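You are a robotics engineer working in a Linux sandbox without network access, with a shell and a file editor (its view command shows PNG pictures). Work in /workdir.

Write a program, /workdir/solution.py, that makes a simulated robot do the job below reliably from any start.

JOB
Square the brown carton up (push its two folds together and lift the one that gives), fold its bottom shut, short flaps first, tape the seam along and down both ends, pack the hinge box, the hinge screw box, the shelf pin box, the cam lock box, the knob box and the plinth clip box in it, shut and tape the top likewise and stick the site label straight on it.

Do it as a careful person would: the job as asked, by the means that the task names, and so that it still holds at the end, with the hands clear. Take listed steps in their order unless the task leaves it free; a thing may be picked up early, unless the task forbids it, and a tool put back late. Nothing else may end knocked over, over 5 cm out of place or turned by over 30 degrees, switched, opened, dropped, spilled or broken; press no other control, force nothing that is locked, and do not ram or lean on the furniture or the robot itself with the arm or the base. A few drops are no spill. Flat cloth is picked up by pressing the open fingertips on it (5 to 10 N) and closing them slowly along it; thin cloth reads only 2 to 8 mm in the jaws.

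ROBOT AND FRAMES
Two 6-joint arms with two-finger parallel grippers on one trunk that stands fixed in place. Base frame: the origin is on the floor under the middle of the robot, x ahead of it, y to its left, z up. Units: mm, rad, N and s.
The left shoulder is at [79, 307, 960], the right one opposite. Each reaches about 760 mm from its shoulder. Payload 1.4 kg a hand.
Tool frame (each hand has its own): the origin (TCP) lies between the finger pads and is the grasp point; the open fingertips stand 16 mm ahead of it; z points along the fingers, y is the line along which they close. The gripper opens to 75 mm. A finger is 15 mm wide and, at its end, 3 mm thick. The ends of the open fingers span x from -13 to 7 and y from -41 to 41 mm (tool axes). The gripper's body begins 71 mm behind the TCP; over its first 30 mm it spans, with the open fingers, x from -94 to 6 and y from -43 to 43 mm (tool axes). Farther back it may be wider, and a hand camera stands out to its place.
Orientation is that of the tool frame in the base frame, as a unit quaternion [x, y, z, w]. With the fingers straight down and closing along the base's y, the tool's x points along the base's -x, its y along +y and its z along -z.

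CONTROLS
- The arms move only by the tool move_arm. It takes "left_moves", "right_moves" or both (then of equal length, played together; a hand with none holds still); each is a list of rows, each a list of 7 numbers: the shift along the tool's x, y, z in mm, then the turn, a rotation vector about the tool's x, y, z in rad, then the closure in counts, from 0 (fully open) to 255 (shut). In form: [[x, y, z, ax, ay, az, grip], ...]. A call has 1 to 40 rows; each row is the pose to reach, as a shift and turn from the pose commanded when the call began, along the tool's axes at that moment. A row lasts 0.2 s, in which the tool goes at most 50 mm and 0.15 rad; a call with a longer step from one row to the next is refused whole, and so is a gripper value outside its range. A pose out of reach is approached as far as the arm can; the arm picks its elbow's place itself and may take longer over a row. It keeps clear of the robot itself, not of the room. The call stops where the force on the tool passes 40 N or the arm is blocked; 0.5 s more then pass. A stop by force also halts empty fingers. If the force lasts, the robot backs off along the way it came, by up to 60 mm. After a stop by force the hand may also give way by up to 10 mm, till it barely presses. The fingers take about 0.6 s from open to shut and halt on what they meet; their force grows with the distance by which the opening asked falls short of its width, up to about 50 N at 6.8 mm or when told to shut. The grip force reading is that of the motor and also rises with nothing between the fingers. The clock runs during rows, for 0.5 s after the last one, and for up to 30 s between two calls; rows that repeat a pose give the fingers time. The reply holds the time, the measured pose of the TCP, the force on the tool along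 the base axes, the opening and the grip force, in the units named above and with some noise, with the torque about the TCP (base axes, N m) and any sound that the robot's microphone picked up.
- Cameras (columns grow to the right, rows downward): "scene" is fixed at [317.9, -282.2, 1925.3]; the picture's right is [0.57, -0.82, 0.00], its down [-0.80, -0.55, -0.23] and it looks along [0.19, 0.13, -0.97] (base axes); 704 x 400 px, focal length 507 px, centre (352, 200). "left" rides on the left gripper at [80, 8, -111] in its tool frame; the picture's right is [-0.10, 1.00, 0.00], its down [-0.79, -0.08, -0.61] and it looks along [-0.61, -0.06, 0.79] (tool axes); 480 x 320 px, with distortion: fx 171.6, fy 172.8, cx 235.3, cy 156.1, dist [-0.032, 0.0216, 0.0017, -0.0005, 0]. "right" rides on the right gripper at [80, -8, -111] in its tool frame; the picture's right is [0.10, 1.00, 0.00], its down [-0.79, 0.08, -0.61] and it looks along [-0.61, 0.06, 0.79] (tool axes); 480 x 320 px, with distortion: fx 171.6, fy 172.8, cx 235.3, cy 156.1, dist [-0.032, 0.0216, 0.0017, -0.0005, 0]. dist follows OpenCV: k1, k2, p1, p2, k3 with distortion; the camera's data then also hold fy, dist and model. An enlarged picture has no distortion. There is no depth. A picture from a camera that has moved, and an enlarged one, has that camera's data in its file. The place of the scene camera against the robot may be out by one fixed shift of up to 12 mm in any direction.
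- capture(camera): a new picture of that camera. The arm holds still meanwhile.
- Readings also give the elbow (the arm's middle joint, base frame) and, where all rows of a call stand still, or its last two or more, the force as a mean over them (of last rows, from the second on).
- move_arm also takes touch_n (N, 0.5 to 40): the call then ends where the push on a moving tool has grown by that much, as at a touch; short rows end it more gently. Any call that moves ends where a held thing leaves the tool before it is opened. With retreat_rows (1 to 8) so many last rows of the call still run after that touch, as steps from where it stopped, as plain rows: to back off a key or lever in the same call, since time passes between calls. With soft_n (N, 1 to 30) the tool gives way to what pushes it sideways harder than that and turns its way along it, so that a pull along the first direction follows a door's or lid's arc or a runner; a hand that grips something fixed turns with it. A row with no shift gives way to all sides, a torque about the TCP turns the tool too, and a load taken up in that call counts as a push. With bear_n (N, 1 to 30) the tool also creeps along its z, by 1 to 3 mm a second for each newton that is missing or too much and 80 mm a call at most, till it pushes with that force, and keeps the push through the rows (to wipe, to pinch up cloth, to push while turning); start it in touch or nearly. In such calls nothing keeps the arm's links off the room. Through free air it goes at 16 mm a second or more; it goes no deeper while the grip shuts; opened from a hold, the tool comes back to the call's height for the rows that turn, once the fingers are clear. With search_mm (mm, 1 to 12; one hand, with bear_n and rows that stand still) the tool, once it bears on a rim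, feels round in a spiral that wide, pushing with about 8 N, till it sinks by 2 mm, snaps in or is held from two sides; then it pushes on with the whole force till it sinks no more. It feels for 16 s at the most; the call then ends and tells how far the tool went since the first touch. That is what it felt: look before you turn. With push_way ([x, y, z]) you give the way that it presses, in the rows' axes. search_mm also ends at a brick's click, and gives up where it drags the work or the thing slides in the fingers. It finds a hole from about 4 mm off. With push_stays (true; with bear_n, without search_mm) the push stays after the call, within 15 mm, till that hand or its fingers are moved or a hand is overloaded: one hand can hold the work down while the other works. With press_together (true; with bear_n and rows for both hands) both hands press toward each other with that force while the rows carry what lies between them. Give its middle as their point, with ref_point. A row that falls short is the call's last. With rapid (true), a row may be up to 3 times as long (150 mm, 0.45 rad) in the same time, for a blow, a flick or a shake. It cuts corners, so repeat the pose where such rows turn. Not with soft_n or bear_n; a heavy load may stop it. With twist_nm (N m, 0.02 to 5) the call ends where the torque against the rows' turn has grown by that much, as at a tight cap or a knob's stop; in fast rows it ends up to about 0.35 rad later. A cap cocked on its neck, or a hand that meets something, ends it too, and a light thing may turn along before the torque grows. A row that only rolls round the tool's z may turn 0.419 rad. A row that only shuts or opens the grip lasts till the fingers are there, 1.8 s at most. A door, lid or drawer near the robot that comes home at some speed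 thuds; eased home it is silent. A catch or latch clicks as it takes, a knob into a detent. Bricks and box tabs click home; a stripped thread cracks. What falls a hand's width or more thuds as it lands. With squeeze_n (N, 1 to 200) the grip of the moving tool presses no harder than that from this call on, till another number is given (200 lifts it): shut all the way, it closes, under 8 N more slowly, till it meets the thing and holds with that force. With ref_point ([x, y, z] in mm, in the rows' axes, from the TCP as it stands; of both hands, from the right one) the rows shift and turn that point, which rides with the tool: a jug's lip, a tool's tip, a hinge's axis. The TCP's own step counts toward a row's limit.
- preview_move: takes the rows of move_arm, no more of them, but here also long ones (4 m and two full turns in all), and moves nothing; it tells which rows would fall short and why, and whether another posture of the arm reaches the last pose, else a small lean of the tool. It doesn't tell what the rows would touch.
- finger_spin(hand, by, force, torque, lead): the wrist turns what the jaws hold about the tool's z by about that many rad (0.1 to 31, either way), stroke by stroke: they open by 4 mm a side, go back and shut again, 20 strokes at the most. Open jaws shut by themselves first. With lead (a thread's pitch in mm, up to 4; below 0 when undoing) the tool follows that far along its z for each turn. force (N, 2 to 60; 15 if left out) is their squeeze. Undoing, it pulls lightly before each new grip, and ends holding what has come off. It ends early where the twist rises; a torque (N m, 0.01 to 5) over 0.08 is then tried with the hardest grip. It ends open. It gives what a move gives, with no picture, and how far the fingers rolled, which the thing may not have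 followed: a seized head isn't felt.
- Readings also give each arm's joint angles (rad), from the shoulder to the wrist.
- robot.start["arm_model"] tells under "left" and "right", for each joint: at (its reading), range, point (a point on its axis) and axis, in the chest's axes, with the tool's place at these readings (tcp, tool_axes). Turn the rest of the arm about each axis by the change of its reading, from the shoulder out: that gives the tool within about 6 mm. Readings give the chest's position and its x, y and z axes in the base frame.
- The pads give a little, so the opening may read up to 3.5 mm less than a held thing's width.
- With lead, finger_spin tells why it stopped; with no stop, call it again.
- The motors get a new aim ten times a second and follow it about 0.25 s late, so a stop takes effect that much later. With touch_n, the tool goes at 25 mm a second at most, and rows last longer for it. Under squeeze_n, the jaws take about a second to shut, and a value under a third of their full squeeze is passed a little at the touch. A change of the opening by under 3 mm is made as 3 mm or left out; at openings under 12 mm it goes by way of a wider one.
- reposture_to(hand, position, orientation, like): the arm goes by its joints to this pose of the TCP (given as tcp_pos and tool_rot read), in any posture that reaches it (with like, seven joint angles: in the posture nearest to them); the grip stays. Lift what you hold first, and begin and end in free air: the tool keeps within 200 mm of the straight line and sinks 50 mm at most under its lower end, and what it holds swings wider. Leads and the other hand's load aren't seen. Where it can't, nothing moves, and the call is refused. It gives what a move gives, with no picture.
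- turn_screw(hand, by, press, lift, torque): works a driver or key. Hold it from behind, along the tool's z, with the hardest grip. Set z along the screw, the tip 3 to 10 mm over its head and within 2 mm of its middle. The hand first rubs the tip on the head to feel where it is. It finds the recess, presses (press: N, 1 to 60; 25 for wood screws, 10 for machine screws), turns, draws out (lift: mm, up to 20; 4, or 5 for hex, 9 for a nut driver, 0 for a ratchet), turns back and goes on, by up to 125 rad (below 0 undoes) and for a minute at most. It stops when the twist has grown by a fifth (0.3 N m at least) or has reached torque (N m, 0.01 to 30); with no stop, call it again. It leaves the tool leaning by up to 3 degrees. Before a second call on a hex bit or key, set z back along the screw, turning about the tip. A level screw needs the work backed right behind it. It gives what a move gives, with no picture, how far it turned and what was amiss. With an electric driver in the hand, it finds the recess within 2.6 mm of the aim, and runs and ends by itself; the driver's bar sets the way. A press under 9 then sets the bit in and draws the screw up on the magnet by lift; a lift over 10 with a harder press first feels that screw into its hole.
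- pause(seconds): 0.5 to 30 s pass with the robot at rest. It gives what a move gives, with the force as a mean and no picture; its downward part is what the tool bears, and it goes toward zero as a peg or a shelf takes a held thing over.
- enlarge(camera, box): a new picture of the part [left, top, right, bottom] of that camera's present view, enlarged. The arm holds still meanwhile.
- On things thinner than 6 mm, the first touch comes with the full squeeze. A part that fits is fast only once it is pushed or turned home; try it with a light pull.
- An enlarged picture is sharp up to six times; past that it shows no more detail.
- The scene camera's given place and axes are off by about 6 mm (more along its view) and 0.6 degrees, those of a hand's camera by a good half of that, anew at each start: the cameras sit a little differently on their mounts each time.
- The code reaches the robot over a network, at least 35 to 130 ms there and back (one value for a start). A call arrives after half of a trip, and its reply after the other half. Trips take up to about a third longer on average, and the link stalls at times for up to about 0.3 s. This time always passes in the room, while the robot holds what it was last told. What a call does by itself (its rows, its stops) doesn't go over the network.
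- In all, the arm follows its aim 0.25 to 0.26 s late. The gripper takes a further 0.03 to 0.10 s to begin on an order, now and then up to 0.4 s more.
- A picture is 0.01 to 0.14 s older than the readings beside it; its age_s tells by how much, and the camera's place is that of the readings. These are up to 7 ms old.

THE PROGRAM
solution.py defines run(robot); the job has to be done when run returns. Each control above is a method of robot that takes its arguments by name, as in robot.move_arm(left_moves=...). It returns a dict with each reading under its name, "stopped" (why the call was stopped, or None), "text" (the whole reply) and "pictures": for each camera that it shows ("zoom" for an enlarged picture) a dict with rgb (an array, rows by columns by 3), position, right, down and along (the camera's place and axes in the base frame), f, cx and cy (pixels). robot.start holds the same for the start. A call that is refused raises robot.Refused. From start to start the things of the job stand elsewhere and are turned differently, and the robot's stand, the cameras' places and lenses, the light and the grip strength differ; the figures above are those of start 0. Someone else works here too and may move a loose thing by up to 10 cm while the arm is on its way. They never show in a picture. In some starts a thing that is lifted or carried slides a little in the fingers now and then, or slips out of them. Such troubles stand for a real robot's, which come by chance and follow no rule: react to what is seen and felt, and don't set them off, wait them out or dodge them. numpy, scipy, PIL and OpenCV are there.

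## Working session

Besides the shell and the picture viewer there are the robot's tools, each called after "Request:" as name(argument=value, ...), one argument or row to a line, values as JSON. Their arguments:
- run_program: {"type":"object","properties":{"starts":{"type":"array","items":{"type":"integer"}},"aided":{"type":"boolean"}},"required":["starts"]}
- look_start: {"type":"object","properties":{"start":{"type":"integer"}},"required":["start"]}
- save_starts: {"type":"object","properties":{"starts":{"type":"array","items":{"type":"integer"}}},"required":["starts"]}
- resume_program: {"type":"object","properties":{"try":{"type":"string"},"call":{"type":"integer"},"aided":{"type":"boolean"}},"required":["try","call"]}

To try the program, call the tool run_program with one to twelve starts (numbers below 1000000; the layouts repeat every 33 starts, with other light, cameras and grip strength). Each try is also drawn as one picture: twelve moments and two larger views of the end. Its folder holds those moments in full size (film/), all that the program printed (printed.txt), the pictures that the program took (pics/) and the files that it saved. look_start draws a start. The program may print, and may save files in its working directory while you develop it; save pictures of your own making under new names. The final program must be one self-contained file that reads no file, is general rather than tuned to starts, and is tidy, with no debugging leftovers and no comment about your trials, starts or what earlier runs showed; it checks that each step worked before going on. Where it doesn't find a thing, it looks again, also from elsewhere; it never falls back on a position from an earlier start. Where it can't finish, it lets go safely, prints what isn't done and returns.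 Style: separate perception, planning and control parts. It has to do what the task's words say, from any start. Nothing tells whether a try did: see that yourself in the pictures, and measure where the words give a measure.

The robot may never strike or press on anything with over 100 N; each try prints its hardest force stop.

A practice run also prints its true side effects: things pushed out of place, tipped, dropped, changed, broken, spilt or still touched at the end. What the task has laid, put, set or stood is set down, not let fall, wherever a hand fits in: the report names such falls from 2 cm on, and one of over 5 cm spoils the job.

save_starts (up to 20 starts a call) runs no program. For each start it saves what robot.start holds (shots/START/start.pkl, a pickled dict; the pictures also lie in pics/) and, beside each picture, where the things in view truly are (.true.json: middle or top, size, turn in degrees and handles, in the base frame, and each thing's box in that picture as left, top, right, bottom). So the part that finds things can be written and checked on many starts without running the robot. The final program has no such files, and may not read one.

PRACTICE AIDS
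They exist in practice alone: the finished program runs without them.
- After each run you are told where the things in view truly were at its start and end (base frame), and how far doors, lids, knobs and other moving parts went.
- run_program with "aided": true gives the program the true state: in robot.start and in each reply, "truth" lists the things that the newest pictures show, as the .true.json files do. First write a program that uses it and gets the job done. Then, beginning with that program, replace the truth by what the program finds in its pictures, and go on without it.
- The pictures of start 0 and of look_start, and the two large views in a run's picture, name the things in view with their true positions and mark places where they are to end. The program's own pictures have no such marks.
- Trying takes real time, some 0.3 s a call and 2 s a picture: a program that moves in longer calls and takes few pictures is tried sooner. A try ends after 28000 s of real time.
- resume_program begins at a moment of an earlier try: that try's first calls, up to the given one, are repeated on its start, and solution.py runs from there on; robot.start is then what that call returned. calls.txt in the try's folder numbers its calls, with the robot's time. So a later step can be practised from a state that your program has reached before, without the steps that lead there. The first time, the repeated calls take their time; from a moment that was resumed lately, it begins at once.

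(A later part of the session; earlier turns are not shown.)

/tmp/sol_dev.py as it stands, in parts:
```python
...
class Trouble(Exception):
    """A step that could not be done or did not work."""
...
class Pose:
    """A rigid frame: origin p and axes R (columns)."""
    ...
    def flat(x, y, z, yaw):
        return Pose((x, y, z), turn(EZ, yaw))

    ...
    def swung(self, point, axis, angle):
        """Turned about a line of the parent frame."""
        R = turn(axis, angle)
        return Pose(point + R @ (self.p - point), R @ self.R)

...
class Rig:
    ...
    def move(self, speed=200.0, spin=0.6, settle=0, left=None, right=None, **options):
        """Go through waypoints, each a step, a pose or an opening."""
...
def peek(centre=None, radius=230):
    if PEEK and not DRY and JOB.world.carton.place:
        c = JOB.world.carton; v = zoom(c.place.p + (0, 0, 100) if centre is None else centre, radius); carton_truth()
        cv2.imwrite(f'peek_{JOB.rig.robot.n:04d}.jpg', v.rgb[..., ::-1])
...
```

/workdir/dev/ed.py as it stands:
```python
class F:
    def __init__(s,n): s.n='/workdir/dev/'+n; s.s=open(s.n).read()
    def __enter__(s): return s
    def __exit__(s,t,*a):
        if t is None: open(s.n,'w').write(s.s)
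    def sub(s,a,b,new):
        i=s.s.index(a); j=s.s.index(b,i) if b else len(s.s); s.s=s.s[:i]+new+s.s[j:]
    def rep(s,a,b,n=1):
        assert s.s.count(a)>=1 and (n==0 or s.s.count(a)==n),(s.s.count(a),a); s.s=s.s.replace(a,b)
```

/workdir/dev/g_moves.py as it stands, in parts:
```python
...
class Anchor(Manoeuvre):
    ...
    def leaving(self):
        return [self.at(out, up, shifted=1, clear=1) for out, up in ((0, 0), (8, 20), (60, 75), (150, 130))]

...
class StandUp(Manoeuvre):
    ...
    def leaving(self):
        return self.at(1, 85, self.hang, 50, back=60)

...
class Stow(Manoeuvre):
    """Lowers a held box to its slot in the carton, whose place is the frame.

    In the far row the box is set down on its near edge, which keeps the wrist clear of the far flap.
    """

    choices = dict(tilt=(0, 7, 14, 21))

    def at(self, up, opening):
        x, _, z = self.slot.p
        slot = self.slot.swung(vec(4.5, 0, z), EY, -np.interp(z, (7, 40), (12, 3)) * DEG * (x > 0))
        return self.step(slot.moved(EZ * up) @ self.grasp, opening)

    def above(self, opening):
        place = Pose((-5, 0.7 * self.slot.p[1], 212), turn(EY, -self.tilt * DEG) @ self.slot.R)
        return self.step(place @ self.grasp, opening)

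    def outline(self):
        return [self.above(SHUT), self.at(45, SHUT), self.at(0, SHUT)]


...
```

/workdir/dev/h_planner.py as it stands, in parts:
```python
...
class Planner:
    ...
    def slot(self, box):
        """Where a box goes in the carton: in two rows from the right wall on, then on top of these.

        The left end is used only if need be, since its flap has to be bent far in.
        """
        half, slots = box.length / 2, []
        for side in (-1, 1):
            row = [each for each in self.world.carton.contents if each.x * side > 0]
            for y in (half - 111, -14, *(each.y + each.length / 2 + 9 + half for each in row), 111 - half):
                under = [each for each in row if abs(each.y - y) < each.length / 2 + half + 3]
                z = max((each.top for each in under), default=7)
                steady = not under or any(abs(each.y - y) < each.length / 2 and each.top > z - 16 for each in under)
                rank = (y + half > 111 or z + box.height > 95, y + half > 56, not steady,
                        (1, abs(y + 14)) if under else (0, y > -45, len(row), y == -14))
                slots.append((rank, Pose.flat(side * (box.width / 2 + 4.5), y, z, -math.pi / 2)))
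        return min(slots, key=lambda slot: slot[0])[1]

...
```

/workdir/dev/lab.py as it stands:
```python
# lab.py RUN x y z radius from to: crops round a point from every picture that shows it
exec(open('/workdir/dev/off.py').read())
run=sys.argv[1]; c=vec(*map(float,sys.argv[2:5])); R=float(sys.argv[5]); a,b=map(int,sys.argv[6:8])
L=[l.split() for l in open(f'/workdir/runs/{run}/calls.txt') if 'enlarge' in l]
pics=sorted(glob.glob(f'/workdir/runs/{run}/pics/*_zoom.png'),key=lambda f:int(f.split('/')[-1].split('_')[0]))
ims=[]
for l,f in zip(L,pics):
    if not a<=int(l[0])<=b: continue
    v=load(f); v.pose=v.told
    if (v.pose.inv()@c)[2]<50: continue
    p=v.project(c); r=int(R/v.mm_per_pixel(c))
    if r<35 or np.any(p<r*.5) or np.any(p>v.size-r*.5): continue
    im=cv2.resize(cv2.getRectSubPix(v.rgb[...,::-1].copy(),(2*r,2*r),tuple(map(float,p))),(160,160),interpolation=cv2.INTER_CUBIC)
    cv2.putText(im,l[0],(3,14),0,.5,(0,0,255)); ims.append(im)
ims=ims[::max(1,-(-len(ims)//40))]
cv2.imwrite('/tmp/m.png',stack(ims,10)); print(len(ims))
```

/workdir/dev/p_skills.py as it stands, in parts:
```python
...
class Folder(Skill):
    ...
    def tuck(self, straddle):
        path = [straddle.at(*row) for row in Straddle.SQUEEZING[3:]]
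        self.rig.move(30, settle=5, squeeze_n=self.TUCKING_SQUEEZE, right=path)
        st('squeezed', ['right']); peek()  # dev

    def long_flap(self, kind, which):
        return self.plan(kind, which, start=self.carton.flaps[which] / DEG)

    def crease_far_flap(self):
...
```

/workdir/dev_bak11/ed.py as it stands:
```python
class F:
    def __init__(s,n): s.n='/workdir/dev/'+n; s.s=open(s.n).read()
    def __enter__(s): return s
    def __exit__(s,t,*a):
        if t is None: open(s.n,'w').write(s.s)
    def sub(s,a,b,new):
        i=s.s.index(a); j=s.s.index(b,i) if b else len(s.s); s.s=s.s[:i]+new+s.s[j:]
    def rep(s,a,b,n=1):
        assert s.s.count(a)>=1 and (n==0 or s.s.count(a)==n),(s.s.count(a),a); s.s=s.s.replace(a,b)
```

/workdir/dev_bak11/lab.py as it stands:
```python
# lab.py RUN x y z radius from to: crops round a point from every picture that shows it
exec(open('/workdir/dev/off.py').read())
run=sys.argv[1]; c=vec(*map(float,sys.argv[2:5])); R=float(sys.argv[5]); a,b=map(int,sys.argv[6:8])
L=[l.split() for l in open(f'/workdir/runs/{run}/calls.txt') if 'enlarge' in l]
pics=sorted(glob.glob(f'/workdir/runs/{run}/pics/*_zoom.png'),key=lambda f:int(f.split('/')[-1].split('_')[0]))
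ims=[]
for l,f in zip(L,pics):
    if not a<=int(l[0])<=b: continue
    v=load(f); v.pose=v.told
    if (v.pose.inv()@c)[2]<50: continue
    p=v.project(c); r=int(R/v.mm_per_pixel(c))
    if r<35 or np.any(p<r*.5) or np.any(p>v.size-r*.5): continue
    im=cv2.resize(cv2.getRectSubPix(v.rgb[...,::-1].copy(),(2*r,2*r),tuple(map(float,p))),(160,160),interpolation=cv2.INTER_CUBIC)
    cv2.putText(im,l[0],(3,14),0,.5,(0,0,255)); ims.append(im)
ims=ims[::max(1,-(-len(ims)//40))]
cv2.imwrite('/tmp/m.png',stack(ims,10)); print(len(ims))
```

```bash
cd /workdir/runs; awk '/checkpoint 05/{f=1} /checkpoint 08/{f=0} f' 123_start113/log.txt | awk '!/ saw /{if(p)print p; p=""; print; next} {p=$0}' | cut -c1-170; sed -n '/^class Straddle/,/^class HoldDown/p' ../dev/g_moves.py; sed -n '/^class HoldDown/,/^class Clasp/p' ../dev/g_moves.py; cat ../dev/z_job.py
```

```text
== checkpoint 05 call 112 t200 -> bend_short_flaps
plan RightFlap(61) 1.00 LeftFlap(35 -85) 1.00
[117]  saw carton by srl [0.36, 0.72] at 454,-287/24 moved 1,-1/0.1 spread 86 flaps 2,-2,-1,1
plan Straddle(66) 1.00
[120] bent | r tip 479,-371,956 lag 5,-14,18 push -1,3,-2 g2.8
[121] right flap | l tip 407,-176,893 lag -3,9,-7 push 3,-5,-2 g0.0 | r tip 493,-358,937 lag 45,-26,51 push 1,4,-13 g48.8
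    truth: carton 380,-321,876 yaw -67.0 tilt 90, bbf -3, bw 94, lw 86, rbf 60
[123] braced | l tip 410,-178,898 lag 0,6,-3 push 2,-4,-2 g0.0 | r tip 495,-403,919 lag 15,-8,52 push 3,3,-17 g54.0
    truth: carton 382,-335,881 yaw -67.0 tilt 90, bbf -2, lw 82, rbf 28, rw 82
   !! 126 stopped in row 17 (right hand): the held thing left the tool
[127] left flap | l tip 421,-246,922 lag 10,-33,94 push 6,-9,-13 g0.0 | r tip 507,-410,927 lag 23,-9,59 push 3,3,-18 g52.0
    truth: carton 346,-365,876 yaw -43.0 tilt 90, bbf -10, bw 126, lw 54, rbf 19, rw 54
[130] squeezed | r tip 510,-408,930 lag 22,-8,54 push 2,3,-15 g35.6
    truth: carton 358,-356,876 yaw -49.0 tilt 90, bbf -4, bw 116, lw 64, rbf 13, rw 64
[145]  saw carton by sr [0.24, 0.82] at 448,-299/26 moved -6,-12/2.7 spread 78 flaps 3,17,1,-3
    truth: carton 371,-320,876 yaw -64.0 tilt 90, bw 102, fbf 2, lw 78, rw 78
TROUBLE 145 a flap did not stay bent
    truth: carton 371,-320,876 yaw -64.0 tilt 90, fbf 2, lw 78, rbf 21, rw 78
[155]  saw carton by srl [0.37, 0.7] at 446,-297/26 moved -1,2/-0.3 spread 79 flaps 4,15,2,-3
    truth: carton 371,-320,876 yaw -64.0 tilt 90, bbf -2, bw 102, lw 78, rbf 21
plan Drag(50) 0.64
[170]  saw carton by srl [0.31, 0.82] at 453,-289/23 moved -2,-4/-0.9 spread 79 flaps 4,16,0,-2
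    truth: carton 375,-307,876 yaw -66.0 tilt 90, bbf -2, bw 102, lw 78, rbf 21
plan RightFlap(61) 1.00 LeftFlap(35 -85) 1.00
[175]  saw carton by srl [0.34, 0.7] at 451,-289/23 moved -2,0/0.3 spread 78 flaps 2,16,1,-4
plan Straddle(73) 1.00
TROUBLE 178 the fingers missed the flap
    truth: carton 382,-325,876 yaw -64.0 tilt 90, bbf -3, lw 82, rbf 32, rw 82
[190]  saw carton by srl [0.33, 0.73] at 455,-298/26 moved 4,-9/2.5 spread 82 flaps 4,17,1,-4
    truth: carton 382,-326,876 yaw -64.0 tilt 90, bbf -3, bw 98, lw 82, rbf 32
plan RightFlap(61) 1.00 LeftFlap(35 -85) 1.00
[195]  saw carton by srl [0.36, 0.71] at 456,-299/26 moved 1,-1/0.1 spread 82 flaps 2,17,0,-4
plan Straddle(66) 1.00
TROUBLE 198 the fingers missed the flap
    truth: carton 389,-341,876 yaw -60.0 tilt 90, bbf -2, lw 82, rbf 32, rw 82
[207]  saw carton by srl [0.35, 0.7] at 460,-308/29 moved 4,-9/3.2 spread 83 flaps 3,30,1,-4
    truth: carton 389,-341,876 yaw -60.0 tilt 90, bbf -2, bw 98, lw 82, rbf 32
plan Drag(50) 0.72
[222]  saw carton by srl [0.34, 0.85] at 456,-288/23 moved 1,-3/-1.0 spread 84 flaps 3,29,0,-2
    truth: carton 379,-312,876 yaw -67.0 tilt 90, bbf -2, bw 97, lw 83, rbf 31, rw 83
plan RightFlap(61) 1.00 LeftFlap(35 -85) 1.00
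[227]  saw carton by srl [0.36, 0.71] at 454,-288/23 moved -2,0/0.3 spread 83 flaps 2,29,0,-3
plan Straddle(73) 0.97
[228] braced | l tip 404,-160,900 lag -1,1,-1 push 1,-1,0 g0.0 | r tip 488,-387,892 lag 4,7,24 push 0,-1,-8 g51.6
    truth: carton 386,-306,876 yaw -71.0 tilt 90, lw 88, rbf 127, rw 88
[231] left flap | l tip 436,-250,905 lag 26,-35,76 push -1,0,-7 g0.0 | r tip 497,-415,880 lag 10,-13,13 push 0,2,-4 g52.0
    truth: carton 402,-342,876 yaw -72.0 tilt 90, lbf 122, lw 88, rbf 133, rw 88
   !! 234 stopped in row 8 (right hand): the held thing left the tool
[234] squeezed | r tip 490,-403,874 lag 0,0,0 push 0,0,0 g16.4
    truth: carton 390,-310,880 yaw -73.0 tilt 90, bw 93, lbf 66, lw 87, rbf 168, rw 87
[239]  saw carton by srl [0.35, 0.71] at 469,-296/18 moved 15,-8/-5.7 spread 88 flaps 17,97,-2,-1
    truth: carton 391,-319,876 yaw -72.0 tilt 90, bw 92, lbf 66, lw 88
== checkpoint 06 call 240 t416 -> tuck_left_flap
plan Straddle(80) 1.00
[247]  saw carton by srl [0.37, 0.77] at 470,-297/17 moved 1,-1/-0.0 spread 89 flaps 64,95,-2,-1
[248] straddle | r tip 424,-187,882 lag 6,-5,15 push 0,1,-6 g66.0
    truth: carton 391,-319,876 yaw -73.0 tilt 90, bw 92, lbf 134, lw 88
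   !! 250 stopped in row 9 (right hand): the held thing left the tool
[250] squeezed | r tip 419,-186,878 lag 0,0,0 push 0,0,0 g16.4
    truth: carton 388,-319,881 yaw -72.0 tilt 90, bw 92, lbf 168, lw 88
[255]  saw carton by srl [0.35, 0.77] at 464,-288/17 moved -6,8/-0.9 spread 89 flaps 83,95,-2,-1
    truth: carton 386,-310,876 yaw -73.0 tilt 90, bw 92, lbf 88, lw 88, rbf 91
== checkpoint 07 call 256 t435 -> crease_far_flap
plan FarFlap(12) 1.00
[263]  saw carton by srl [0.37, 0.73] at 463,-289/17 moved -2,0/0.4 spread 88 flaps 79,93,-2,-2
[267] bent | l tip 458,-204,933 lag 20,-28,120 push 0,0,-9 g2.8
[267] 80 | l tip 458,-204,933 lag 20,-28,120 push 0,0,-9 g2.8
    truth: carton 385,-310,876 yaw -74.0 tilt 90, bbf 81, bw 92, lbf 89, lw 88, rbf 91
[273]  saw carton by srl [0.31, 0.72] at 463,-290/17 moved 0,-1/-0.2 spread 87 flaps 80,87,-2,11
    truth: carton 385,-311,876 yaw -73.0 tilt 90, bbf 41, bw 92, lbf 88, lw 88, rbf 91
class Straddle(Manoeuvre):
    """Astride a short wall, the right hand squeezes its flap so far in that it stays down.

    The frame lies on the crease, and inward is the sign of the way along y into the carton.
    """

    choices = dict(pitch=(80, 73, 66, 59))
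    # inward, up, opening, downward force
    SQUEEZING = ((40, 26, 70, 1), (44, 0, 70, 6), (38, -24, 66, 8),
                 (36, -26, 42, 8), (24, -28, 28, 7), (14, -28, 17, 5))
    LEAVING = ((25, -26, 40, 0), (38, -20, 70, 0), (40, 10, 70, 0), (36, 100, 70, 0))

    def at(self, inward, up, opening, down=0.0, push=0.0):
        tip = vec(0, self.inward * opening / 2, 16)
        pose = facing((-8, self.inward * inward, up), 0, self.pitch - max(up, 0) / 7, 0, 18 * self.inward, tip)
        return self.step(pose, opening, vec(0, push, -down), tip)

    def entry(self):
        return [self.at(*row) for row in (self.LEAVING[-1], *self.SQUEEZING[:2])]

    def bracing(self, push=0.0):
        """Holds the flap in, which keeps the walls square, and backs the wall against the other hand."""
        return self.at(42, -22, 52, 8, push)

    def leaving(self):
        return [self.at(*row) for row in self.LEAVING]

    def outline(self):
        return [self.at(*row) for row in (self.LEAVING[-1], self.SQUEEZING[2], self.SQUEEZING[-1])]


class HoldDown(Manoeuvre):
class HoldDown(Manoeuvre):
    """The shut right hand, turned along the seam, keeps the right flap down; the frame lies on its crease."""

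    choices = dict(slant=(8, 14, 20), pitch=(100, 92, 84))

    def at(self, up, down=0.0):
        pose = tilted((self.slant - 22, 52 - up / 3, up), EY, -self.slant) @ facing((0, 0, 0), -90, self.pitch)
        return self.step(pose, SHUT, -EZ * down)

    def outline(self):
        return [self.at(60), self.at(0, 4), self.at(100)]


class FarFlap(Manoeuvre):
    """The left hand pinches the end of the far flap and creases it; the frame lies on the crease."""

    side, choices = "left", dict(pitch=(12, 20, 4, 28))
    inward, end, grip, way_out = -1, 38, vec(0, 99, 68), 50

    def at(self, angle, opening=SHUT, down=0.0, out=0.0):
        pose = tilted((0, 0, 0), EY, angle * self.inward) @ facing(self.grip + EY * out, -90, self.pitch)
        return self.step(pose, opening, -EZ * down, NO_FORCE)

    def bending(self, start, end):
        return [self.at(angle, down=10) for angle in np.linspace(start, end, 7)]

    def outline(self):
        return [self.at(self.start, 40, out=55), self.at(self.start, down=10), self.at(80, down=10),
                self.at(self.end, 20, out=self.way_out)]


class NearFlap(FarFlap):
    """The same for the near flap, with the hand level so that its heel passes the creased far flap."""

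    choices = dict(pitch=(1, 5))
    inward, end, grip, way_out = 1, 72, vec(0, 107, 66), 72


class Clasp(Manoeuvre):


# ======================================================================================
# The job
# ======================================================================================

class Job:
    """Does the steps in their order, each until it has worked."""

    def __init__(self, robot):
        self.rig, self.world = Rig(robot), World()
        self.eyes = Lookout(self.rig, self.world)
        self.planner = Planner({side: hand.arm for side, hand in self.rig.hands.items()}, self.world)
        self.equip()  # dev
    def equip(self):  # dev
        self.squarer, self.turner, self.taper = Squarer(self), Turner(self), Taper(self)
        self.folder, self.packer, self.labeller = Folder(self), Packer(self), Labeller(self)

    def persist(self, step, look_again=None, attempts=4):
        """Do a step; after a trouble let go, look again and have another go."""
        hands = [hand for hand in self.rig.hands.values() if not hand.busy]
        for left in reversed(range(attempts)):
            try:
                return step()
            except Trouble as trouble:
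                log('TROUBLE', self.rig.robot.n, trouble); peek()  # dev
                Skill(self).recover(hands)
                if not left or any(hand.thing and not hand.holds(hand.thing) for hand in self.rig.hands.values()):
                    raise
                print(f"Trying again, since {trouble}.")
                if isinstance(trouble, Barred):
                    self.eyes.clear_away([hand for hand in hands if not hand.busy])
                if look_again:
                    look_again()

    def set_carton_right(self):
        self.folder.look_again()
        self.persist(self.turner.straighten, self.folder.look_again, 2)

    def seal(self):
        if not self.world.carton.sealed:
            self.turner.straighten()
            self.folder.crease_far_flap()
            self.folder.shut()
            self.taper.tape()

    def withdraw(self):
        self.eyes.clear_away(self.rig.hands.values())

    def steps(self):
        """For each step: what it is for, the step, how to look again after a trouble, and how often to try."""
        turner, folder, taper = self.turner, self.folder, self.taper
        carton, gun, label = (functools.partial(self.eyes.find, thing)
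                              for thing in (self.world.carton, self.world.gun, self.world.label))

        def closing(end):
            folds = folder.bend_short_flaps, folder.tuck_left_flap, folder.crease_far_flap
            return [(f"fold the {end}", turner.straighten, folder.look_again, 3),
                    *((f"fold the {end}", fold, self.set_carton_right, 4) for fold in folds),
                    (f"tape the {end}", self.seal, folder.look_again, 4)]

        return [("find the things", self.eyes.survey, None, 2),
                ("square the carton up", self.squarer.square, self.squarer.look_again, 7),
                ("stand the carton up", turner.stand_up, carton, 4),
                ("lay the tape gun ready", taper.park_gun, gun, 4),
                *closing("bottom"),
                ("lay the tape gun ready", taper.retrieve_gun, gun, 4),
                *(("turn the carton over", step, carton, 4)
                  for step in (turner.lay_down, turner.stand_up, turner.straighten)),
                ("pack the boxes", self.packer.pack, None, 1),
                *closing("top"),
                ("stick the label on", self.labeller.stick, label, 3),
                ("smooth the label down", self.labeller.smooth, carton, 3),
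                ("put the tape gun back", taper.return_gun, gun, 4),
                ("take the hands away", self.withdraw, None, 2)]

    def run(self):
        steps = self.steps()
        for done, (_, *step) in enumerate(steps):
            if not dev_step(self, done, step[0]): continue  # dev
            try:
                self.persist(*step)
            except Exception as trouble:
                log('GAVE UP', self.rig.robot.n, trouble if isinstance(trouble, Trouble) else traceback.format_exc())  # dev
                with contextlib.suppress(Trouble):
                    Skill(self).recover(self.rig.hands.values())
                    self.withdraw()
                undone = dict.fromkeys(purpose for purpose, *_ in steps[done:])
                print(f"Stopped, since {trouble}. Not done: {', '.join(undone)}.")
                return
        print("The carton is packed, taped and labelled.")


def run(robot):
    return begin(robot).run()  # dev
    Job(robot).run()
```

```bash
cd /workdir/dev; cat > /tmp/e.py <<'EOF'
exec(open('/workdir/dev/ed.py').read())
with F('g_moves.py') as f:
    f.rep("""    In the far row the box is set down on its near edge, which keeps the wrist clear of the far flap.
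""","""    Where the hand would brush a long flap, it leans toward the middle and sets the box down on its inner edge.
""")
    f.rep("""        slot = self.slot.swung(vec(4.5, 0, z), EY, -np.interp(z, (7, 40), (12, 3)) * DEG * (x > 0))
""","""        lean = np.interp(z, (7, 35), (-12, -3) if x > 0 else (0, 6))
        slot = self.slot.swung(vec(math.copysign(4.5, x), 0, z), EY, lean * DEG)
""".replace("(7, 35)","(7, 40)"))
with F('h_planner.py') as f:
    f.rep("""        The left end is used only if need be, since its flap has to be bent far in.
""","""        The left end is used only if need be, since its flap has to be bent far in. The upper
        boxes lie farther apart, so that a finger between them does not push one off.
""")
    f.rep("""        for side in (-1, 1):
            row = [each for each in self.world""","""        for side, apart in ((-1, 12.5), (1, 7.5)):
            row = [each for each in self.world""")
    f.rep("""                slots.append((rank, Pose.flat(side * (box.width / 2 + 4.5), y, z, -math.pi / 2)))
""","""                x = side * (box.width / 2 + (apart if under else 4.5))
                slots.append((rank, Pose.flat(x, y, z, -math.pi / 2)))
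""")
with F('p_skills.py') as f:
    f.rep("""        st('squeezed', ['right']); peek()  # dev
""","""        st('squeezed', ['right']); peek()  # dev
        if self.right.gap > 33:
            self.rig.move(100, right=straddle.leaving())
            raise Trouble("something keeps a short flap from being overbent")
""")
EOF
python3 /tmp/e.py; grep -n "a box is not where it was" -B12 -A6 n_lookout.py p_skills.py | head -80; awk '!/ saw /{if(p)print p; p=""; print; next} {p=$0}' ../runs/127_start117/log.txt | grep -B8 -A10 TROUBLE | cut -c1-150
```

```text
p_skills.py-15-        """Go to where the manoeuvres begin, look at the thing once more and shift them to match."""
p_skills.py-16-        before, middle = thing.place, thing.corners().mean(0)
p_skills.py-17-        log('plan', *map(dm, manoeuvres))  # dev
p_skills.py-18-        if ease_of_all(*manoeuvres) < 0:
p_skills.py-19-            raise Trouble(f"the hands have no room to work on the {thing.name}")
p_skills.py-20-        self.line_up(manoeuvres, middle)
p_skills.py-21-        stood = [hand.aim for hand in self.rig.hands.values()]
p_skills.py-22-        self.eyes.find(thing)
p_skills.py-23-        shift, angle = before.gap(thing.place)
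p_skills.py-24-        if shift > 12 or angle > 6 * DEG:
p_skills.py-25-            raise Trouble(f"the {thing.name} is not where it was")
p_skills.py-26-        if among_boxes and self.eyes.boxes_moved():
p_skills.py:27:            raise Trouble("a box is not where it was")
p_skills.py-28-        if stood != [hand.aim for hand in self.rig.hands.values()]:
p_skills.py-29-            self.line_up(manoeuvres, middle)
p_skills.py-30-        return [each.varied(frame=thing.place @ before.inv() @ each.frame) for each in manoeuvres]
p_skills.py-31-
p_skills.py-32-    def line_up(self, manoeuvres, point):
p_skills.py-33-        """Take the hands to where the manoeuvres begin; an idle hand gives way and watches a point."""
   !! 291 heard: rip
   roller (133, -44, 40) arms 55 43 1,0,0 trim -1,0,-3 push [-1.  -5.  -0.5]
   !! 292 heard: snap
[300]  saw tape gun by sr [0.56, 0.98] at 392,-612/40 moved 11,0/3.7
== checkpoint 09 call 301 t506 -> retrieve_gun
== checkpoint 10 call 302 t507 -> lay_down
plan LayDown(70 70 42) 1.00 LayDown(40 50 42) 1.00
[310]  saw shelf pin box by s [0.09, 0.23, np.float64(28.9)] at 306,27/10 moved 25,-2/-4.1
TROUBLE 310 a box is not where it was
    truth: carton 366,-300,876 yaw -66.0 tilt 90, bbf 90, fbf 90, lbf 90, lw 89, rbf 91, rw 89
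[317]  saw carton by srl [0.32, 0.81] at 446,-265/24 moved 0,0/-0.1 spread 89 flaps 88,87,89,90
plan LayDown(70 70 42) 1.00 LayDown(40 50 42) 1.00
[322]  saw carton by srl [0.33, 0.79] at 447,-264/24 moved 0,0/0.4 spread 89 flaps 87,86,90,89
[325] hang | l tip 350,-159,997 lag -6,25,-39 push 1,-5,2 g75.0 | r tip 399,-346,1005 lag 14,-25,-10 push -2,6,1 g75.0
    truth: carton 343,-261,979 yaw -75.0 tilt 147, fbf 90, lbf 90, lw 89, rw 89
[329]  saw carton by s [0.38, 0.51] at 428,-232/16 moved -18,33/-8.9 spread 88 flaps 87,86,90,89
    truth: carton 474,-225,915 yaw -76.0 tilt 180, fbf 90, lbf 90, lw 89, rw 89
== checkpoint 11 call 330 t542 -> stand_up
plan StandUp(40 70 90) 1.00
[351]  saw shelf pin box by srl [0.32, 0.25] at 289,41/-77 moved -39,6/-79.8
TROUBLE 351 a box is not where it was
    truth: carton 474,-225,915 yaw -76.0 tilt 180, bw 91, fbf 90, lbf 90, lw 89
[358]  saw carton by srl [0.38, 0.88] at 473,-226/14 moved 1,-1/-0.4 spread 92 flaps 1,0,1,0
plan StandUp(40 70 90) 1.00
[374]  saw carton by srl [0.15, 0.37, np.float64(3.7)] at 479,-279/23 moved 6,-54/9.0 spread 91 flaps 0,1,5,-2
    truth: carton 538,-302,792 yaw -66.0 tilt 90, bw 91, fbf 90, lw 89
== checkpoint 12 call 375 t595 -> straighten
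plan Drag(90) 0.95
[387]  saw carton by srl [0.35, 0.95] at 470,-333/24 moved 0,-3/-0.5 spread 92 flaps 1,-3,1,-2
    truth: carton 551,-300,792 yaw -67.0 tilt 90, bbf 90, bw 91, lbf 90, lw 89
== checkpoint 13 call 388 t608 -> pack
```

```bash
cd /workdir; grep -n "shelf pin" runs/127_start117/log.txt | head -20 | cut -c1-140; OMP_NUM_THREADS=1 python3 dev/lab.py 127_start117 300 30 755 110 0 360
```

```text
8:[62]  saw shelf pin box by lrssr [0.28, 0.69] at 279,28/15 moved 1,1/-0.3
9:[62]  saw shelf pin box by lrssr [0.28, 0.69] at 279,28/15 moved 1,1/-0.3
10:[62]  saw shelf pin box by lrssr [0.28, 0.69] at 279,28/15 moved 1,1/-0.3
11:[62]  saw shelf pin box by lrssr [0.28, 0.69] at 279,28/15 moved 1,1/-0.3
12:[62]  saw shelf pin box by lrssr [0.28, 0.69] at 279,28/15 moved 1,1/-0.3
27:[93]  saw shelf pin box by s [0.12, 0.38] at 279,28/14 moved 0,0/-0.4
28:[93]  saw shelf pin box by s [0.1, 0.27, np.float64(2.5)] at 276,19/15 moved -3,-9/-0.1
29:[94]  saw shelf pin box by s [0.12, 0.38] at 279,28/14 moved 0,0/-0.3
30:[94]  saw shelf pin box by s [0.28, 0.29] at 310,25/93 moved 32,-3/78.1
31:[99]  saw shelf pin box by srl [0.29, 0.6] at 280,28/16 moved 1,-1/0.9
32:[99]  saw shelf pin box by srl [0.3, 0.39] at 276,20/14 moved -3,-8/-0.6
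40:[125]  saw shelf pin box by sr [0.12, 0.38] at 279,28/14 moved -1,0/-1.4
41:[125]  saw shelf pin box by sr [0.09, 0.29, np.float64(2.5)] at 276,19/15 moved -4,-9/-0.5
42:[127]  saw shelf pin box by sr [0.12, 0.38] at 279,28/14 moved -1,0/-1.4
43:[127]  saw shelf pin box by sr [0.27, 0.29, np.float64(1.5)] at 310,24/92 moved 30,-3/76.4
44:[132]  saw shelf pin box by srl [0.53, 0.88] at 282,29/14 moved 2,1/-1.2
45:[132]  saw shelf pin box by srl [0.45, 0.5] at 283,23/12 moved 3,-5/-3.2
164:[310]  saw shelf pin box by s [0.07, 1.0, np.float64(1.9)] at 327,35/3 moved 45,6/-11.8
165:[310]  saw shelf pin box by s [0.09, 0.23, np.float64(28.9)] at 306,27/10 moved 25,-2/-4.1
179:[338]  saw shelf pin box by sl [0.17, 0.24, np.float64(1.5)] at 295,32/16 moved -32,-4/12.9
28
```

View /tmp/m.png

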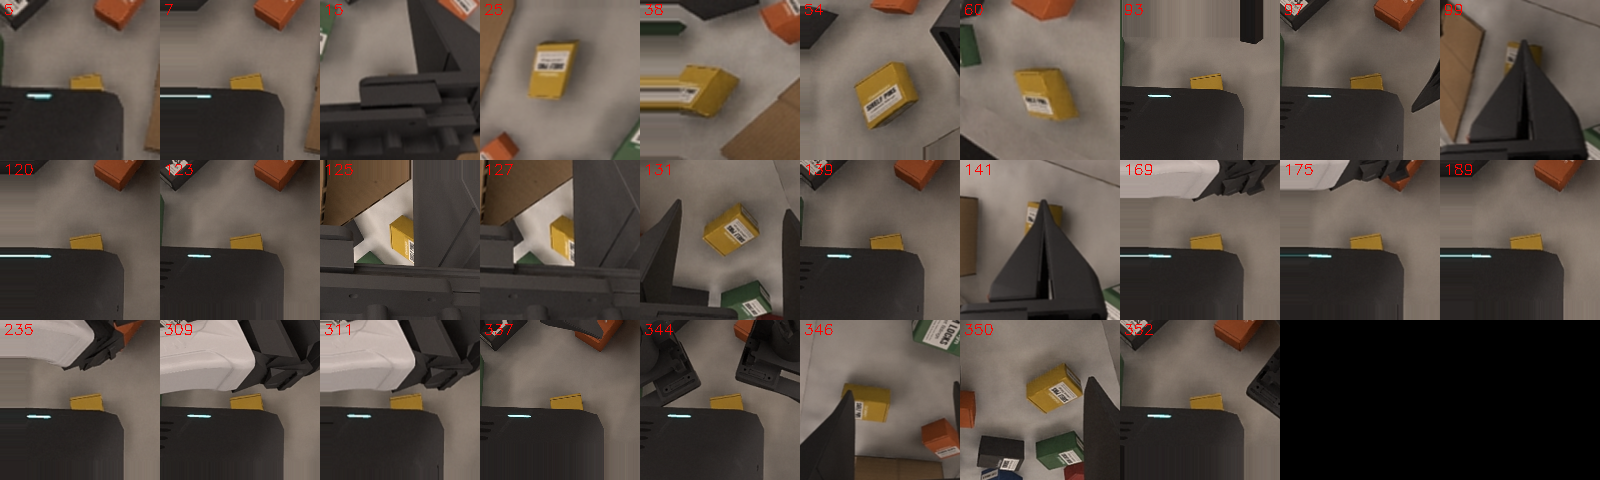

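```bash
cd /workdir; grep -n "shelf pin" runs/127_start117/log.txt | tail -n +20 | cut -c1-140; cat dev/n_lookout.py
```

```text
179:[338]  saw shelf pin box by sl [0.17, 0.24, np.float64(1.5)] at 295,32/16 moved -32,-4/12.9
180:[338]  saw shelf pin box by sl [0.17, 0.21] at 301,28/12 moved -26,-7/9.1
181:[340]  saw shelf pin box by sl [0.3, 0.67] at 279,27/15 moved -48,-8/12.6
182:[340]  saw shelf pin box by sl [0.3, 0.47] at 281,23/13 moved -46,-12/10.9
183:[346]  saw shelf pin box by srl [0.36, 0.43] at 286,40/-74 moved -42,5/-76.6
184:[346]  saw shelf pin box by srl [0.34, 0.31] at 289,41/-76 moved -38,6/-78.9
185:[351]  saw shelf pin box by srl [0.35, 0.74] at 279,28/15 moved -49,-7/12.4
186:[351]  saw shelf pin box by srl [0.32, 0.25] at 289,41/-77 moved -39,6/-79.8
192:[366]  saw shelf pin box by sl [0.29, 0.69] at 278,29/14 moved 0,1/-0.7
193:[366]  saw shelf pin box by sl [0.25, 0.56] at 276,35/15 moved -2,7/-0.3
234:[443]  saw shelf pin box by sl [0.61, 0.84] at 278,28/15 moved 0,-1/0.2
235:[443]  saw shelf pin box by sl [0.5, 0.4] at 277,34/14 moved -2,6/-0.8
237:[451]  saw shelf pin box by sl [0.6, 1.0] at 329,28/0 moved -1,-2/0.1
238:[451]  saw shelf pin box by sl [0.49, 0.57] at 329,22/1 moved -1,-8/0.7
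240:[456]  saw shelf pin box by srl [0.54, 1.0] at 329,29/0 moved 0,0/0.0
241:[456]  saw shelf pin box by srl [0.44, 0.7] at 332,23/1 moved 3,-6/1.0


# ======================================================================================
# Control: looking
# ======================================================================================

class Lookout:
    """Takes the pictures and keeps the world up to date with them."""

    ASIDE = {"left": (75, -15, 115, 65, 0, 0), "right": (-100, -15, 115, 65, 0, 0)}
    SURVEY_POSTURES = {
        "left": ((-5, 10, 100, 10, -45, 105), (-60, 0, 145, 15, 50, 100), (-10, -10, 90, 75, 0, 15),
                 (-30, 10, 70, 80, -20, -15), (-35, -10, 100, 55, -20, -55), (-50, 10, 105, 15, 5, -100),
                 (-15, 10, 130, -15, -50, -95), (20, 0, 120, 80, -50, -105)),
        "right": ((-70, 10, 115, 55, 60, 95), (-25, -10, 145, 65, 65, 85), (-5, 10, 135, -30, 70, 100),
                  (55, -10, 130, 20, -15, 65), (15, 10, 100, 45, 0, -10), (75, -5, 145, 75, -65, -55),
                  (55, 10, 90, 70, -20, -105), (-5, -5, 125, -15, 60, -85))}
    ANY_YAW, SLIGHT_YAW = np.arange(0, 180, 15) * DEG, np.arange(-48, 49, 8) * DEG

    def __init__(self, rig, world):
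        self.rig, self.world, self.drift, self.whites = rig, world, Pose(), {}
        self.wide = {camera: View(picture, camera) for camera, picture in rig.robot.start["pictures"].items()}
        self.seats = {side: hand.read.inv() @ self.wide[side].told for side, hand in rig.hands.items()}

    def whole(self, camera):
        """The camera's whole view as it is placed now, without a new picture."""
        wide = self.wide[camera]
        wide.pose = self.rig.hands[camera].at @ self.seats[camera] if camera in SIDES else self.drift @ wide.told
        return wide

    def view(self, camera, points=None):
        """A new picture of the part of a camera's view that holds these points."""
        wide, hand = self.whole(camera), self.rig.hands.get(camera)
        box = (0, 0, *wide.size) if points is None else wide.box_round(points)
        reply = self.rig.robot.enlarge(camera=camera, box=[int(value) for value in box])
        view = View(reply["pictures"]["zoom"], camera, hand and hand.read)
        view.pose = hand.arm.camera(hand.read, view.told)[0] if hand else self.drift @ view.told
        view.white = self.whites.get(camera, view.white)
        for each in self.rig.hands.values():
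            parts = arm_parts(each.arm, each.arm.joints(each.read) + each.arm.offsets, each.at, each.gap)
            if each is hand:
                view.hide(parts[:3], 2)
            else:
                view.hide(parts, 6)
                view.hide([placed(each.at, each.load.balls)], 2)
        return view

    def region(self, centre, half, height):
        return cuboid((-half[0], -half[1], 0), (*half, height)) + centre

    def step_aside(self, hand):
        self.rig.travel(hand, Step(hand.arm.chain(vec(*self.ASIDE[hand.side]) * DEG)[1]), self.world.blocks())

    def clear_away(self, hands):
        """Take these hands aside as far as they have a free way; one may have to wait for the other."""
        waiting = list(hands)
        for hand in waiting * 2:
            if hand in waiting:
                with contextlib.suppress(Barred):
                    self.step_aside(hand)
                    waiting.remove(hand)

    def shows(self, camera, point):
        wide = self.whole(camera)
        return (wide.pose.inv() @ point)[2] > 60 and np.all(np.abs(wide.project(point) / wide.size - 0.5) < 0.5)

    def views_of(self, thing, corners, reach):
        """New pictures round a thing's corners from each camera that has them in view and doesn't carry it."""
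        points = cuboid(corners.min(0) - (reach, reach, 0), corners.max(0) + (reach, reach, 0))
        carriers = [side for side, hand in self.rig.hands.items() if hand.thing and hand.thing.name == thing.name]
        views = [self.view(camera, points) for camera in self.wide
                 if camera not in carriers and self.shows(camera, points.mean(0))]
        on_table = thing.loose and thing is not self.world.carton
        return [self.screened(view, points.mean(0)) for view in views] if on_table else views

    def screened(self, view, point):
        """The view, with those of the carton's panels marked that stand before a point."""
        for screen in self.world.carton.screens(view.pose.p, point):
            fill_hull(view.hidden, view.project(screen))
        return view

    def find(self, thing):
        """Locate a thing anew: where it was, then farther round, then with the hands looking from elsewhere.

        If it may also be in other states, the one that matches best is taken. A surprise needs a better match.
        """
        for stage, needed in enumerate(np.maximum(((0.6, 0.72), (0, 0.72), (0, 0.6), (0, 0)), thing.enough)):
            states = [state.supposed() for state in (thing, *thing.other_states)]
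            corners = np.vstack([state.corners() for state in states])
            if stage > 1:
                self.look_from_elsewhere(corners.mean(0), 110 + 90 * stage)
            reach, turns = (thing.strays, thing.turns) if stage else (25, vec(0, -6, 6) * DEG)
            views = self.views_of(thing, corners, reach + 5)
            fits = {state: fit for state in states
                    if views and (fit := state.locate(views, state.place.p, (reach, reach), state.place.yaw + turns))}
            best = max(fits, key=lambda state: fits[state].agreement + 0.03 * (state is states[0]), default=None)
            surprise = best is not states[0] or thing.place.gap(best.place)[0] > 30
            if best and fits[best].agreement > needed[int(surprise)] and fits[best].spread[:2].max() < thing.vaguest:
                vars(thing).update(vars(best), other_states=())
                return
        raise Trouble(f"the {thing.name} is not to be seen")

    def look_from_elsewhere(self, point, distance):
        """Let the idle hands watch a point; those that can't get out of the other cameras' way."""
        idle = [hand for hand in self.rig.hands.values() if not hand.busy]
        self.clear_away([hand for hand in idle if not self.watch(hand, point, distance=distance)])

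    def glimpse(self, thing):
        """Take as the rough place of a thing whose outline can't be made out that of its colour."""
        rough = thing.supposed()
        if not rough.spot(self.views_of(thing, thing.corners(), 145), thing.place.p, (140, 140), self.ANY_YAW):
            raise Trouble(f"the {thing.name} is not to be seen")
        thing.place = rough.place

    def long_flap_stands(self):
        carton = self.world.carton
        views = self.views_of(carton, np.vstack([carton.corners(), carton.top() @ (EZ * 55)]), 10)
        log('   sprung', *(carton.looks_sprung(flap, views) for flap in (Carton.NEAR, Carton.FAR)))  # dev
        return any(carton.looks_sprung(flap, views) > 0.55 for flap in (Carton.NEAR, Carton.FAR))

    def gun_in_hand(self, place):
        """The gun's place in the right hand's tool frame as that hand's camera sees it, searched from this one."""
        view = self.view("right")
        view.pose, view.hidden = self.seats["right"], np.zeros_like(view.hidden)
        return Gun.in_hand(view, place)

    def watch(self, hand, point, taken=np.zeros((0, 4)), **given):
        """Take a hand to where its camera sees a point, clear of the room taken; False if it gets to none."""
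        glance, blocks = Glance(Pose(point), side=hand.side, camera=self.seats[hand.side], **given), self.world.blocks()
        taken = np.vstack([taken, self.rig.hands[other(hand.side)].balls()]) + (0, 0, 0, 35)
        glance = glance.suited({hand.side: hand.arm}, Obstacles(blocks, taken))
        if glance.ease > 0.2:
            with contextlib.suppress(Barred):
                self.rig.travel(hand, Step(glance.outline()[0].pose), blocks)
                return True
        return False

    def give_way(self, hand, point, taken):
        """Take an idle hand out of the room that the other arm needs, if possible to where it sees a point."""
        if Obstacles(STAND[1:2], taken).gaps(hand.balls()).min() < 35 and not self.watch(hand, point, taken):
            self.step_aside(hand)

    def boxes_moved(self):
        """Look from above whether the loose boxes are still where they were, and find those that are not."""
        boxes = self.world.loose_boxes()
        view = boxes and self.view("scene", np.vstack([box.corners() + shift for box in boxes for shift in (-20, 20)]))
        missing = {box: box.place for box in boxes if box.missing_from(self.screened(view, box.place.p))}
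        for box in missing:
            self.find(box)
        return any(box.place.gap(place)[0] > 8 for box, place in missing.items())

    def searches(self):
        """For each thing, the middle and half size of the part of the table to search, and its yaws."""
        world, z = self.world, self.world.height
        searches = {box: (vec(480, 140, z), (290, 300), self.ANY_YAW) for box in world.boxes}
        searches[world.carton] = (vec(460, -280, z), (200, 220), self.SLIGHT_YAW)
        searches[world.gun] = (vec(500, -610, z), (220, 200), self.SLIGHT_YAW)
        searches[world.label] = (vec(620, 60, z), (180, 220), self.SLIGHT_YAW)
        searches[world.card] = (vec(700, -220, z), (250, 250), self.SLIGHT_YAW / 2)
        return searches

    def survey(self):
        """Look at the table from above and from both hands, calibrate, and locate everything."""
        rig, world = self.rig, self.world
        for hand in (rig.right, rig.left):
            self.step_aside(hand)
        self.whites["scene"] = table_colour([self.view("scene")], world.height)
        overviews = [self.view("scene", self.region((x, y, world.height), half, 60))
                     for x, y, half in ((480, 140, (270, 270)), (480, -400, (280, 370)), (740, -220, (260, 400)))]
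        close = {side: self.tour(hand) for side, hand in rig.hands.items()}
        self.make_out(overviews + close["left"] + close["right"])
        for hand in rig.hands.values():
            hand.aim = hand.arm.real(hand.told)
        world.surveyed = True

    def tour(self, hand):
        """Pictures of the table from a hand in a round of postures."""
        views = []
        for posture in self.SURVEY_POSTURES[hand.side]:
            self.rig.travel(hand, Step(hand.arm.chain(vec(*posture) * DEG)[1]), self.world.blocks())
            self.rig.note(self.rig.robot.pause(seconds=0.5))
            views.append(self.view(hand.side))
        self.step_aside(hand)
        self.whites[hand.side] = table_colour(views, self.world.height)
        for view in views:
            view.white = self.whites[hand.side]
        return views

    def make_out(self, views):
        """Calibrate on the plainest things, calibrate again on more of them, and make sure of the rest."""
        world, calibration = self.world, None
        arms = {side: hand.arm for side, hand in self.rig.hands.items()}
        *bright_boxes, dark_box = sorted(world.boxes, key=lambda box: isinstance(box, DarkBox))
        for large, reaches in ([world.carton], (75, 20)), ([world.carton, world.gun, world.label], (25,)):
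            seen = [thing for thing in large + bright_boxes if thing.spot(views, *self.searches()[thing])]
            for thing in large:
                if thing not in seen:
                    raise Trouble(f"the {thing.name} is nowhere to be seen")
            calibration = Calibration(arms, views, seen, calibration)
            agreeing = calibration.solve(reaches)
            self.drift, world.height = calibration.drift, calibration.height
        if min(agreeing.values()) < 5:
            raise Trouble("the cameras do not agree on what lies on the table")
        dark_box.lookalikes = [world.label.place @ cuboid(*Label.FEEDER)]
        for box in world.boxes:
            if not box.single_out(views, *self.searches()[box]):
                raise Trouble(f"the {box.name} is nowhere to be seen")
        world.card.spot(views, *self.searches()[world.card])
        world.edge = table_edge(views, world.height, world.things())
        world.leftmost = max(thing.corners()[:, 1].max() for thing in world.things())
```

```bash
cd /workdir; sed -n 1,188p dev/e_things.py
```

```text
# ======================================================================================
# Perception: the things of the job
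# ======================================================================================

TABLE_HEIGHT = 740.0


class Thing:
    """Something on the table. Its place is a level frame on the table, or None while unknown."""

    colours = ()
    spacing, grid, enough, vaguest, height_doubt = 4.0, 3.0, 0.45, 2.0, 0.1
    strays, turns = 140, np.arange(-48, 49, 8) * DEG
    loose, fallen, taken_from, other_states = True, False, None, ()

    def __init__(self, name, solids=()):
        self.name, self.shape, self.place = name, list(solids), None

    @property
    def home(self):
        return self.taken_from or self.place

    def solids(self):
        """Convex solids, as corners in the frame of its place, that make up what is seen of it."""
        return self.shape

    def corners(self):
        return self.place @ np.vstack(self.solids())

    def blocks(self):
        corners = np.vstack(self.solids())
        return [Block(self.place, corners.min(0), corners.max(0))]

    def supposed(self, **changes):
        """A copy of it as it would be after these changes."""
        twin = copy.copy(self)
        vars(twin).update(changes)
        return twin

    def fell(self, place):
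        """It has got out of a hand, and lies at about this place."""
        self.loose, self.fallen, self.place = True, True, place

    def evidence(self, view):
        return view.likeness(*self.colours)

    def fit(self, sights, frame):
        def solids_of(values):
            x, y, yaw, z = values
            return [Pose.flat(x, y, z, yaw) @ solid for solid in self.solids()]
        return fit_shape(sights, solids_of, (*frame.p[:2], frame.yaw, frame.p[2]), (30, 30, 0.5, self.height_doubt),
                         spacing=self.spacing)

    def adopt(self, values, height):
        self.place = Pose.flat(*values[:2], height, values[2])

    def sights(self, views):
        return [(view, self.evidence(view)) for view in views]

    def spot(self, views, centre, half, yaws):
        """Search a wide part of the table and take the best match as its rough place; False if there is none."""
        score, place = search_shape(self.sights(views), self.solids(), centre, half, yaws, 1.5 * self.grid)[0]
        self.place = place if score > 0.0 else None
        self.last = round(score, 2)  # dev
        return self.place is not None

    def more_seeds(self, seeds):
        """Further places to start a fit from, if those that the search liked best gave no good one."""
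        return [self.place]

    def locate(self, views, centre, half, yaws):
        """Search the views round a point of the table; take the best fit, if there is one, and return it."""
        sights = self.sights(views)
        found = search_shape(sights, self.solids(), centre, half, yaws, self.grid)
        seeds = [frame for score, frame in found if score > 0.05]
        fits = [self.fit(sights, frame) for frame in seeds[:3]]
        if all(fit.agreement < 0.8 for fit in fits):
            fits += [self.fit(sights, frame) for frame in self.more_seeds(seeds)]
        last = [round(float(x), 2) for x in (found[0][0], *sorted([fit.agreement for fit in fits])[-1:])]; was = self.place  # dev
        best = max(fits, key=lambda fit: fit.agreement, default=None)
        if best:
            self.adopt(best.values, centre[2])
            last += [round(best.spread[:2].max(), 1)] * bool(best.spread[:2].max() > 1.5)  # dev
        seen(self, was, views, last, fits)  # dev
        return best


class Box(Thing):
    """A small printed box with rounded edges; x lies along its length."""

    KINDS = (("hinge box", "blue", (78, 52, 36)), ("hinge screw box", "red", (70, 46, 32)),
             ("shelf pin box", "yellow", (62, 42, 28)), ("cam lock box", "green", (74, 50, 34)),
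             ("knob box", "black", (76, 46, 38)), ("plinth clip box", "orange", (68, 44, 34)))
    WEIGHT = 1.0
    turns, faintest, height_doubt, failures = np.arange(-90, 90, 15) * DEG, 0.45, 2.0, ()

    def __init__(self, name, colour, size):
        super().__init__(name)
        self.colours = (colour,)
        self.length, self.width, self.height = size

    @property
    def other_states(self):
        """It may have rolled over, and after a fall it may stand on its end."""
        short, middle, long = sorted((self.length, self.width, self.height))
        sizes = [(long, middle, short), (long, short, middle), *[(middle, short, long)] * self.fallen]
        return [self.supposed(length=length, width=width, height=height)
                for length, width, height in sizes if height != self.height]

    def solids(self):
        half = vec(self.length, self.width, self.height) / 2 - 0.75
        return [cuboid(-half, half) + EZ * self.height / 2]

    def evidence(self, view):
        """Its colour, with the gaps that its print leaves filled."""
        colour = super().evidence(view)
        filled = np.zeros_like(colour)
        for outline in cv2.findContours((colour > 0.6).astype(np.uint8), cv2.RETR_EXTERNAL, cv2.CHAIN_APPROX_SIMPLE)[0]:
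            if self.radius(view, outline) < 70:
                fill_hull(filled, outline[:, 0], 0.8)
        return np.maximum(colour, filled)

    @staticmethod
    def radius(view, outline):
        """How large an outline in a view is at the height of the boxes."""
        middle, radius = cv2.minEnclosingCircle(outline)
        return radius * view.mm_per_pixel(view.at_height(middle, TABLE_HEIGHT + 30))

    def single_out(self, views, centre, half, yaws):
        """Of the patches of its colour, take the one that has its outline; False if none has."""
        unvisited, fits = [(view, np.minimum(evidence, 0.9)) for view, evidence in self.sights(views)], []
        while len(fits) < 5 and all(fit.agreement < 0.7 for fit in fits):
            _, self.place = search_shape(unvisited, self.solids(), centre, half, yaws, 1.5 * self.grid)[0]
            for view, evidence in unvisited:
                fill_hull(evidence, view.project(self.corners()), 0.3)
            middle = self.corners().mean(0)
            nearest = sorted(views, key=lambda view: (not view.sees(middle), view.mm_per_pixel(middle)))
            fits.append(self.locate(nearest[:5], self.place.p, (25, 25), yaws))
        best = max(fits, key=lambda fit: fit.agreement * (fit.spread[:2].max() < self.vaguest))
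        self.adopt(best.values, centre[2])
        self.last = [f'{fit.agreement:.2f}' for fit in fits]  # dev
        return best.agreement > self.enough

    def ends(self):
        """Its place, and the same turned end for end."""
        return self.place, self.place @ Pose.flat(0, 0, 0, math.pi)

    def load(self, place):
        """The box as the load of a hand in whose tool frame it has this place."""
        middle, half = EZ * self.height / 2, vec(self.length, self.width, 0) / 2 - 14
        centres = middle + half * list(itertools.product((-1, 0, 1), (-1, 1), [0]))
        return Load(placed(place, balls_at(centres, self.height / 2 + 3)), self.WEIGHT, place @ middle)

    def missing_from(self, view):
        """True if its place is open to view and it isn't there."""
        pixels = view.project(plane_grid(self.place.moved(EZ * self.height), (self.length / 2.5, self.width / 2.5), 4))
        seen = sample(view.hidden, pixels, 1.0) < 0.5
        return seen.mean() > 0.3 and sample(self.evidence(view), pixels)[seen].mean() < self.faintest


class DarkBox(Box):
    """The black box. Shadows can be as dark, but their edges are soft."""

    lookalikes, faintest = (), 0.25

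    def evidence(self, view):
        """Darkness against the table round it, unclipped so that sharp edges stand out, with its print filled in."""
        red, blue, light = view.tone
        grey = ramp(np.hypot(red, blue), 0.25, 0.12)
        table = np.percentile(np.append(light[(grey > 0.9) & (view.hidden < 0.5)], 0), 70)
        dark = (grey * np.clip(np.clip(table, -0.5, 0) - light, 0, 1.6)).astype(np.float32)
        for corners in self.lookalikes:
            fill_hull(dark, view.project(corners), 0.0)
        filled = np.zeros_like(dark)
        for level in (0.3, 0.6):
            for outline in cv2.findContours((dark > level).astype(np.uint8), cv2.RETR_LIST, cv2.CHAIN_APPROX_SIMPLE)[0]:
                if cv2.contourArea(outline, oriented=True) > 0 and self.radius(view, outline) < 32:
                    fill_hull(filled, outline[:, 0], 0.9)
        return np.maximum(dark, filled)

    def more_seeds(self, seeds):
        shifts = (0, 0, 0), (0, 15, 0), (0, -15, 0), (17, 0, 0), (-17, 0, 0)
        return [self.place, *(seed.stepped(shift) for seed in seeds for shift in shifts)]


# A part of the carton's inside that is taken, in the carton's frame: its middle, its top and its length along y.
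```

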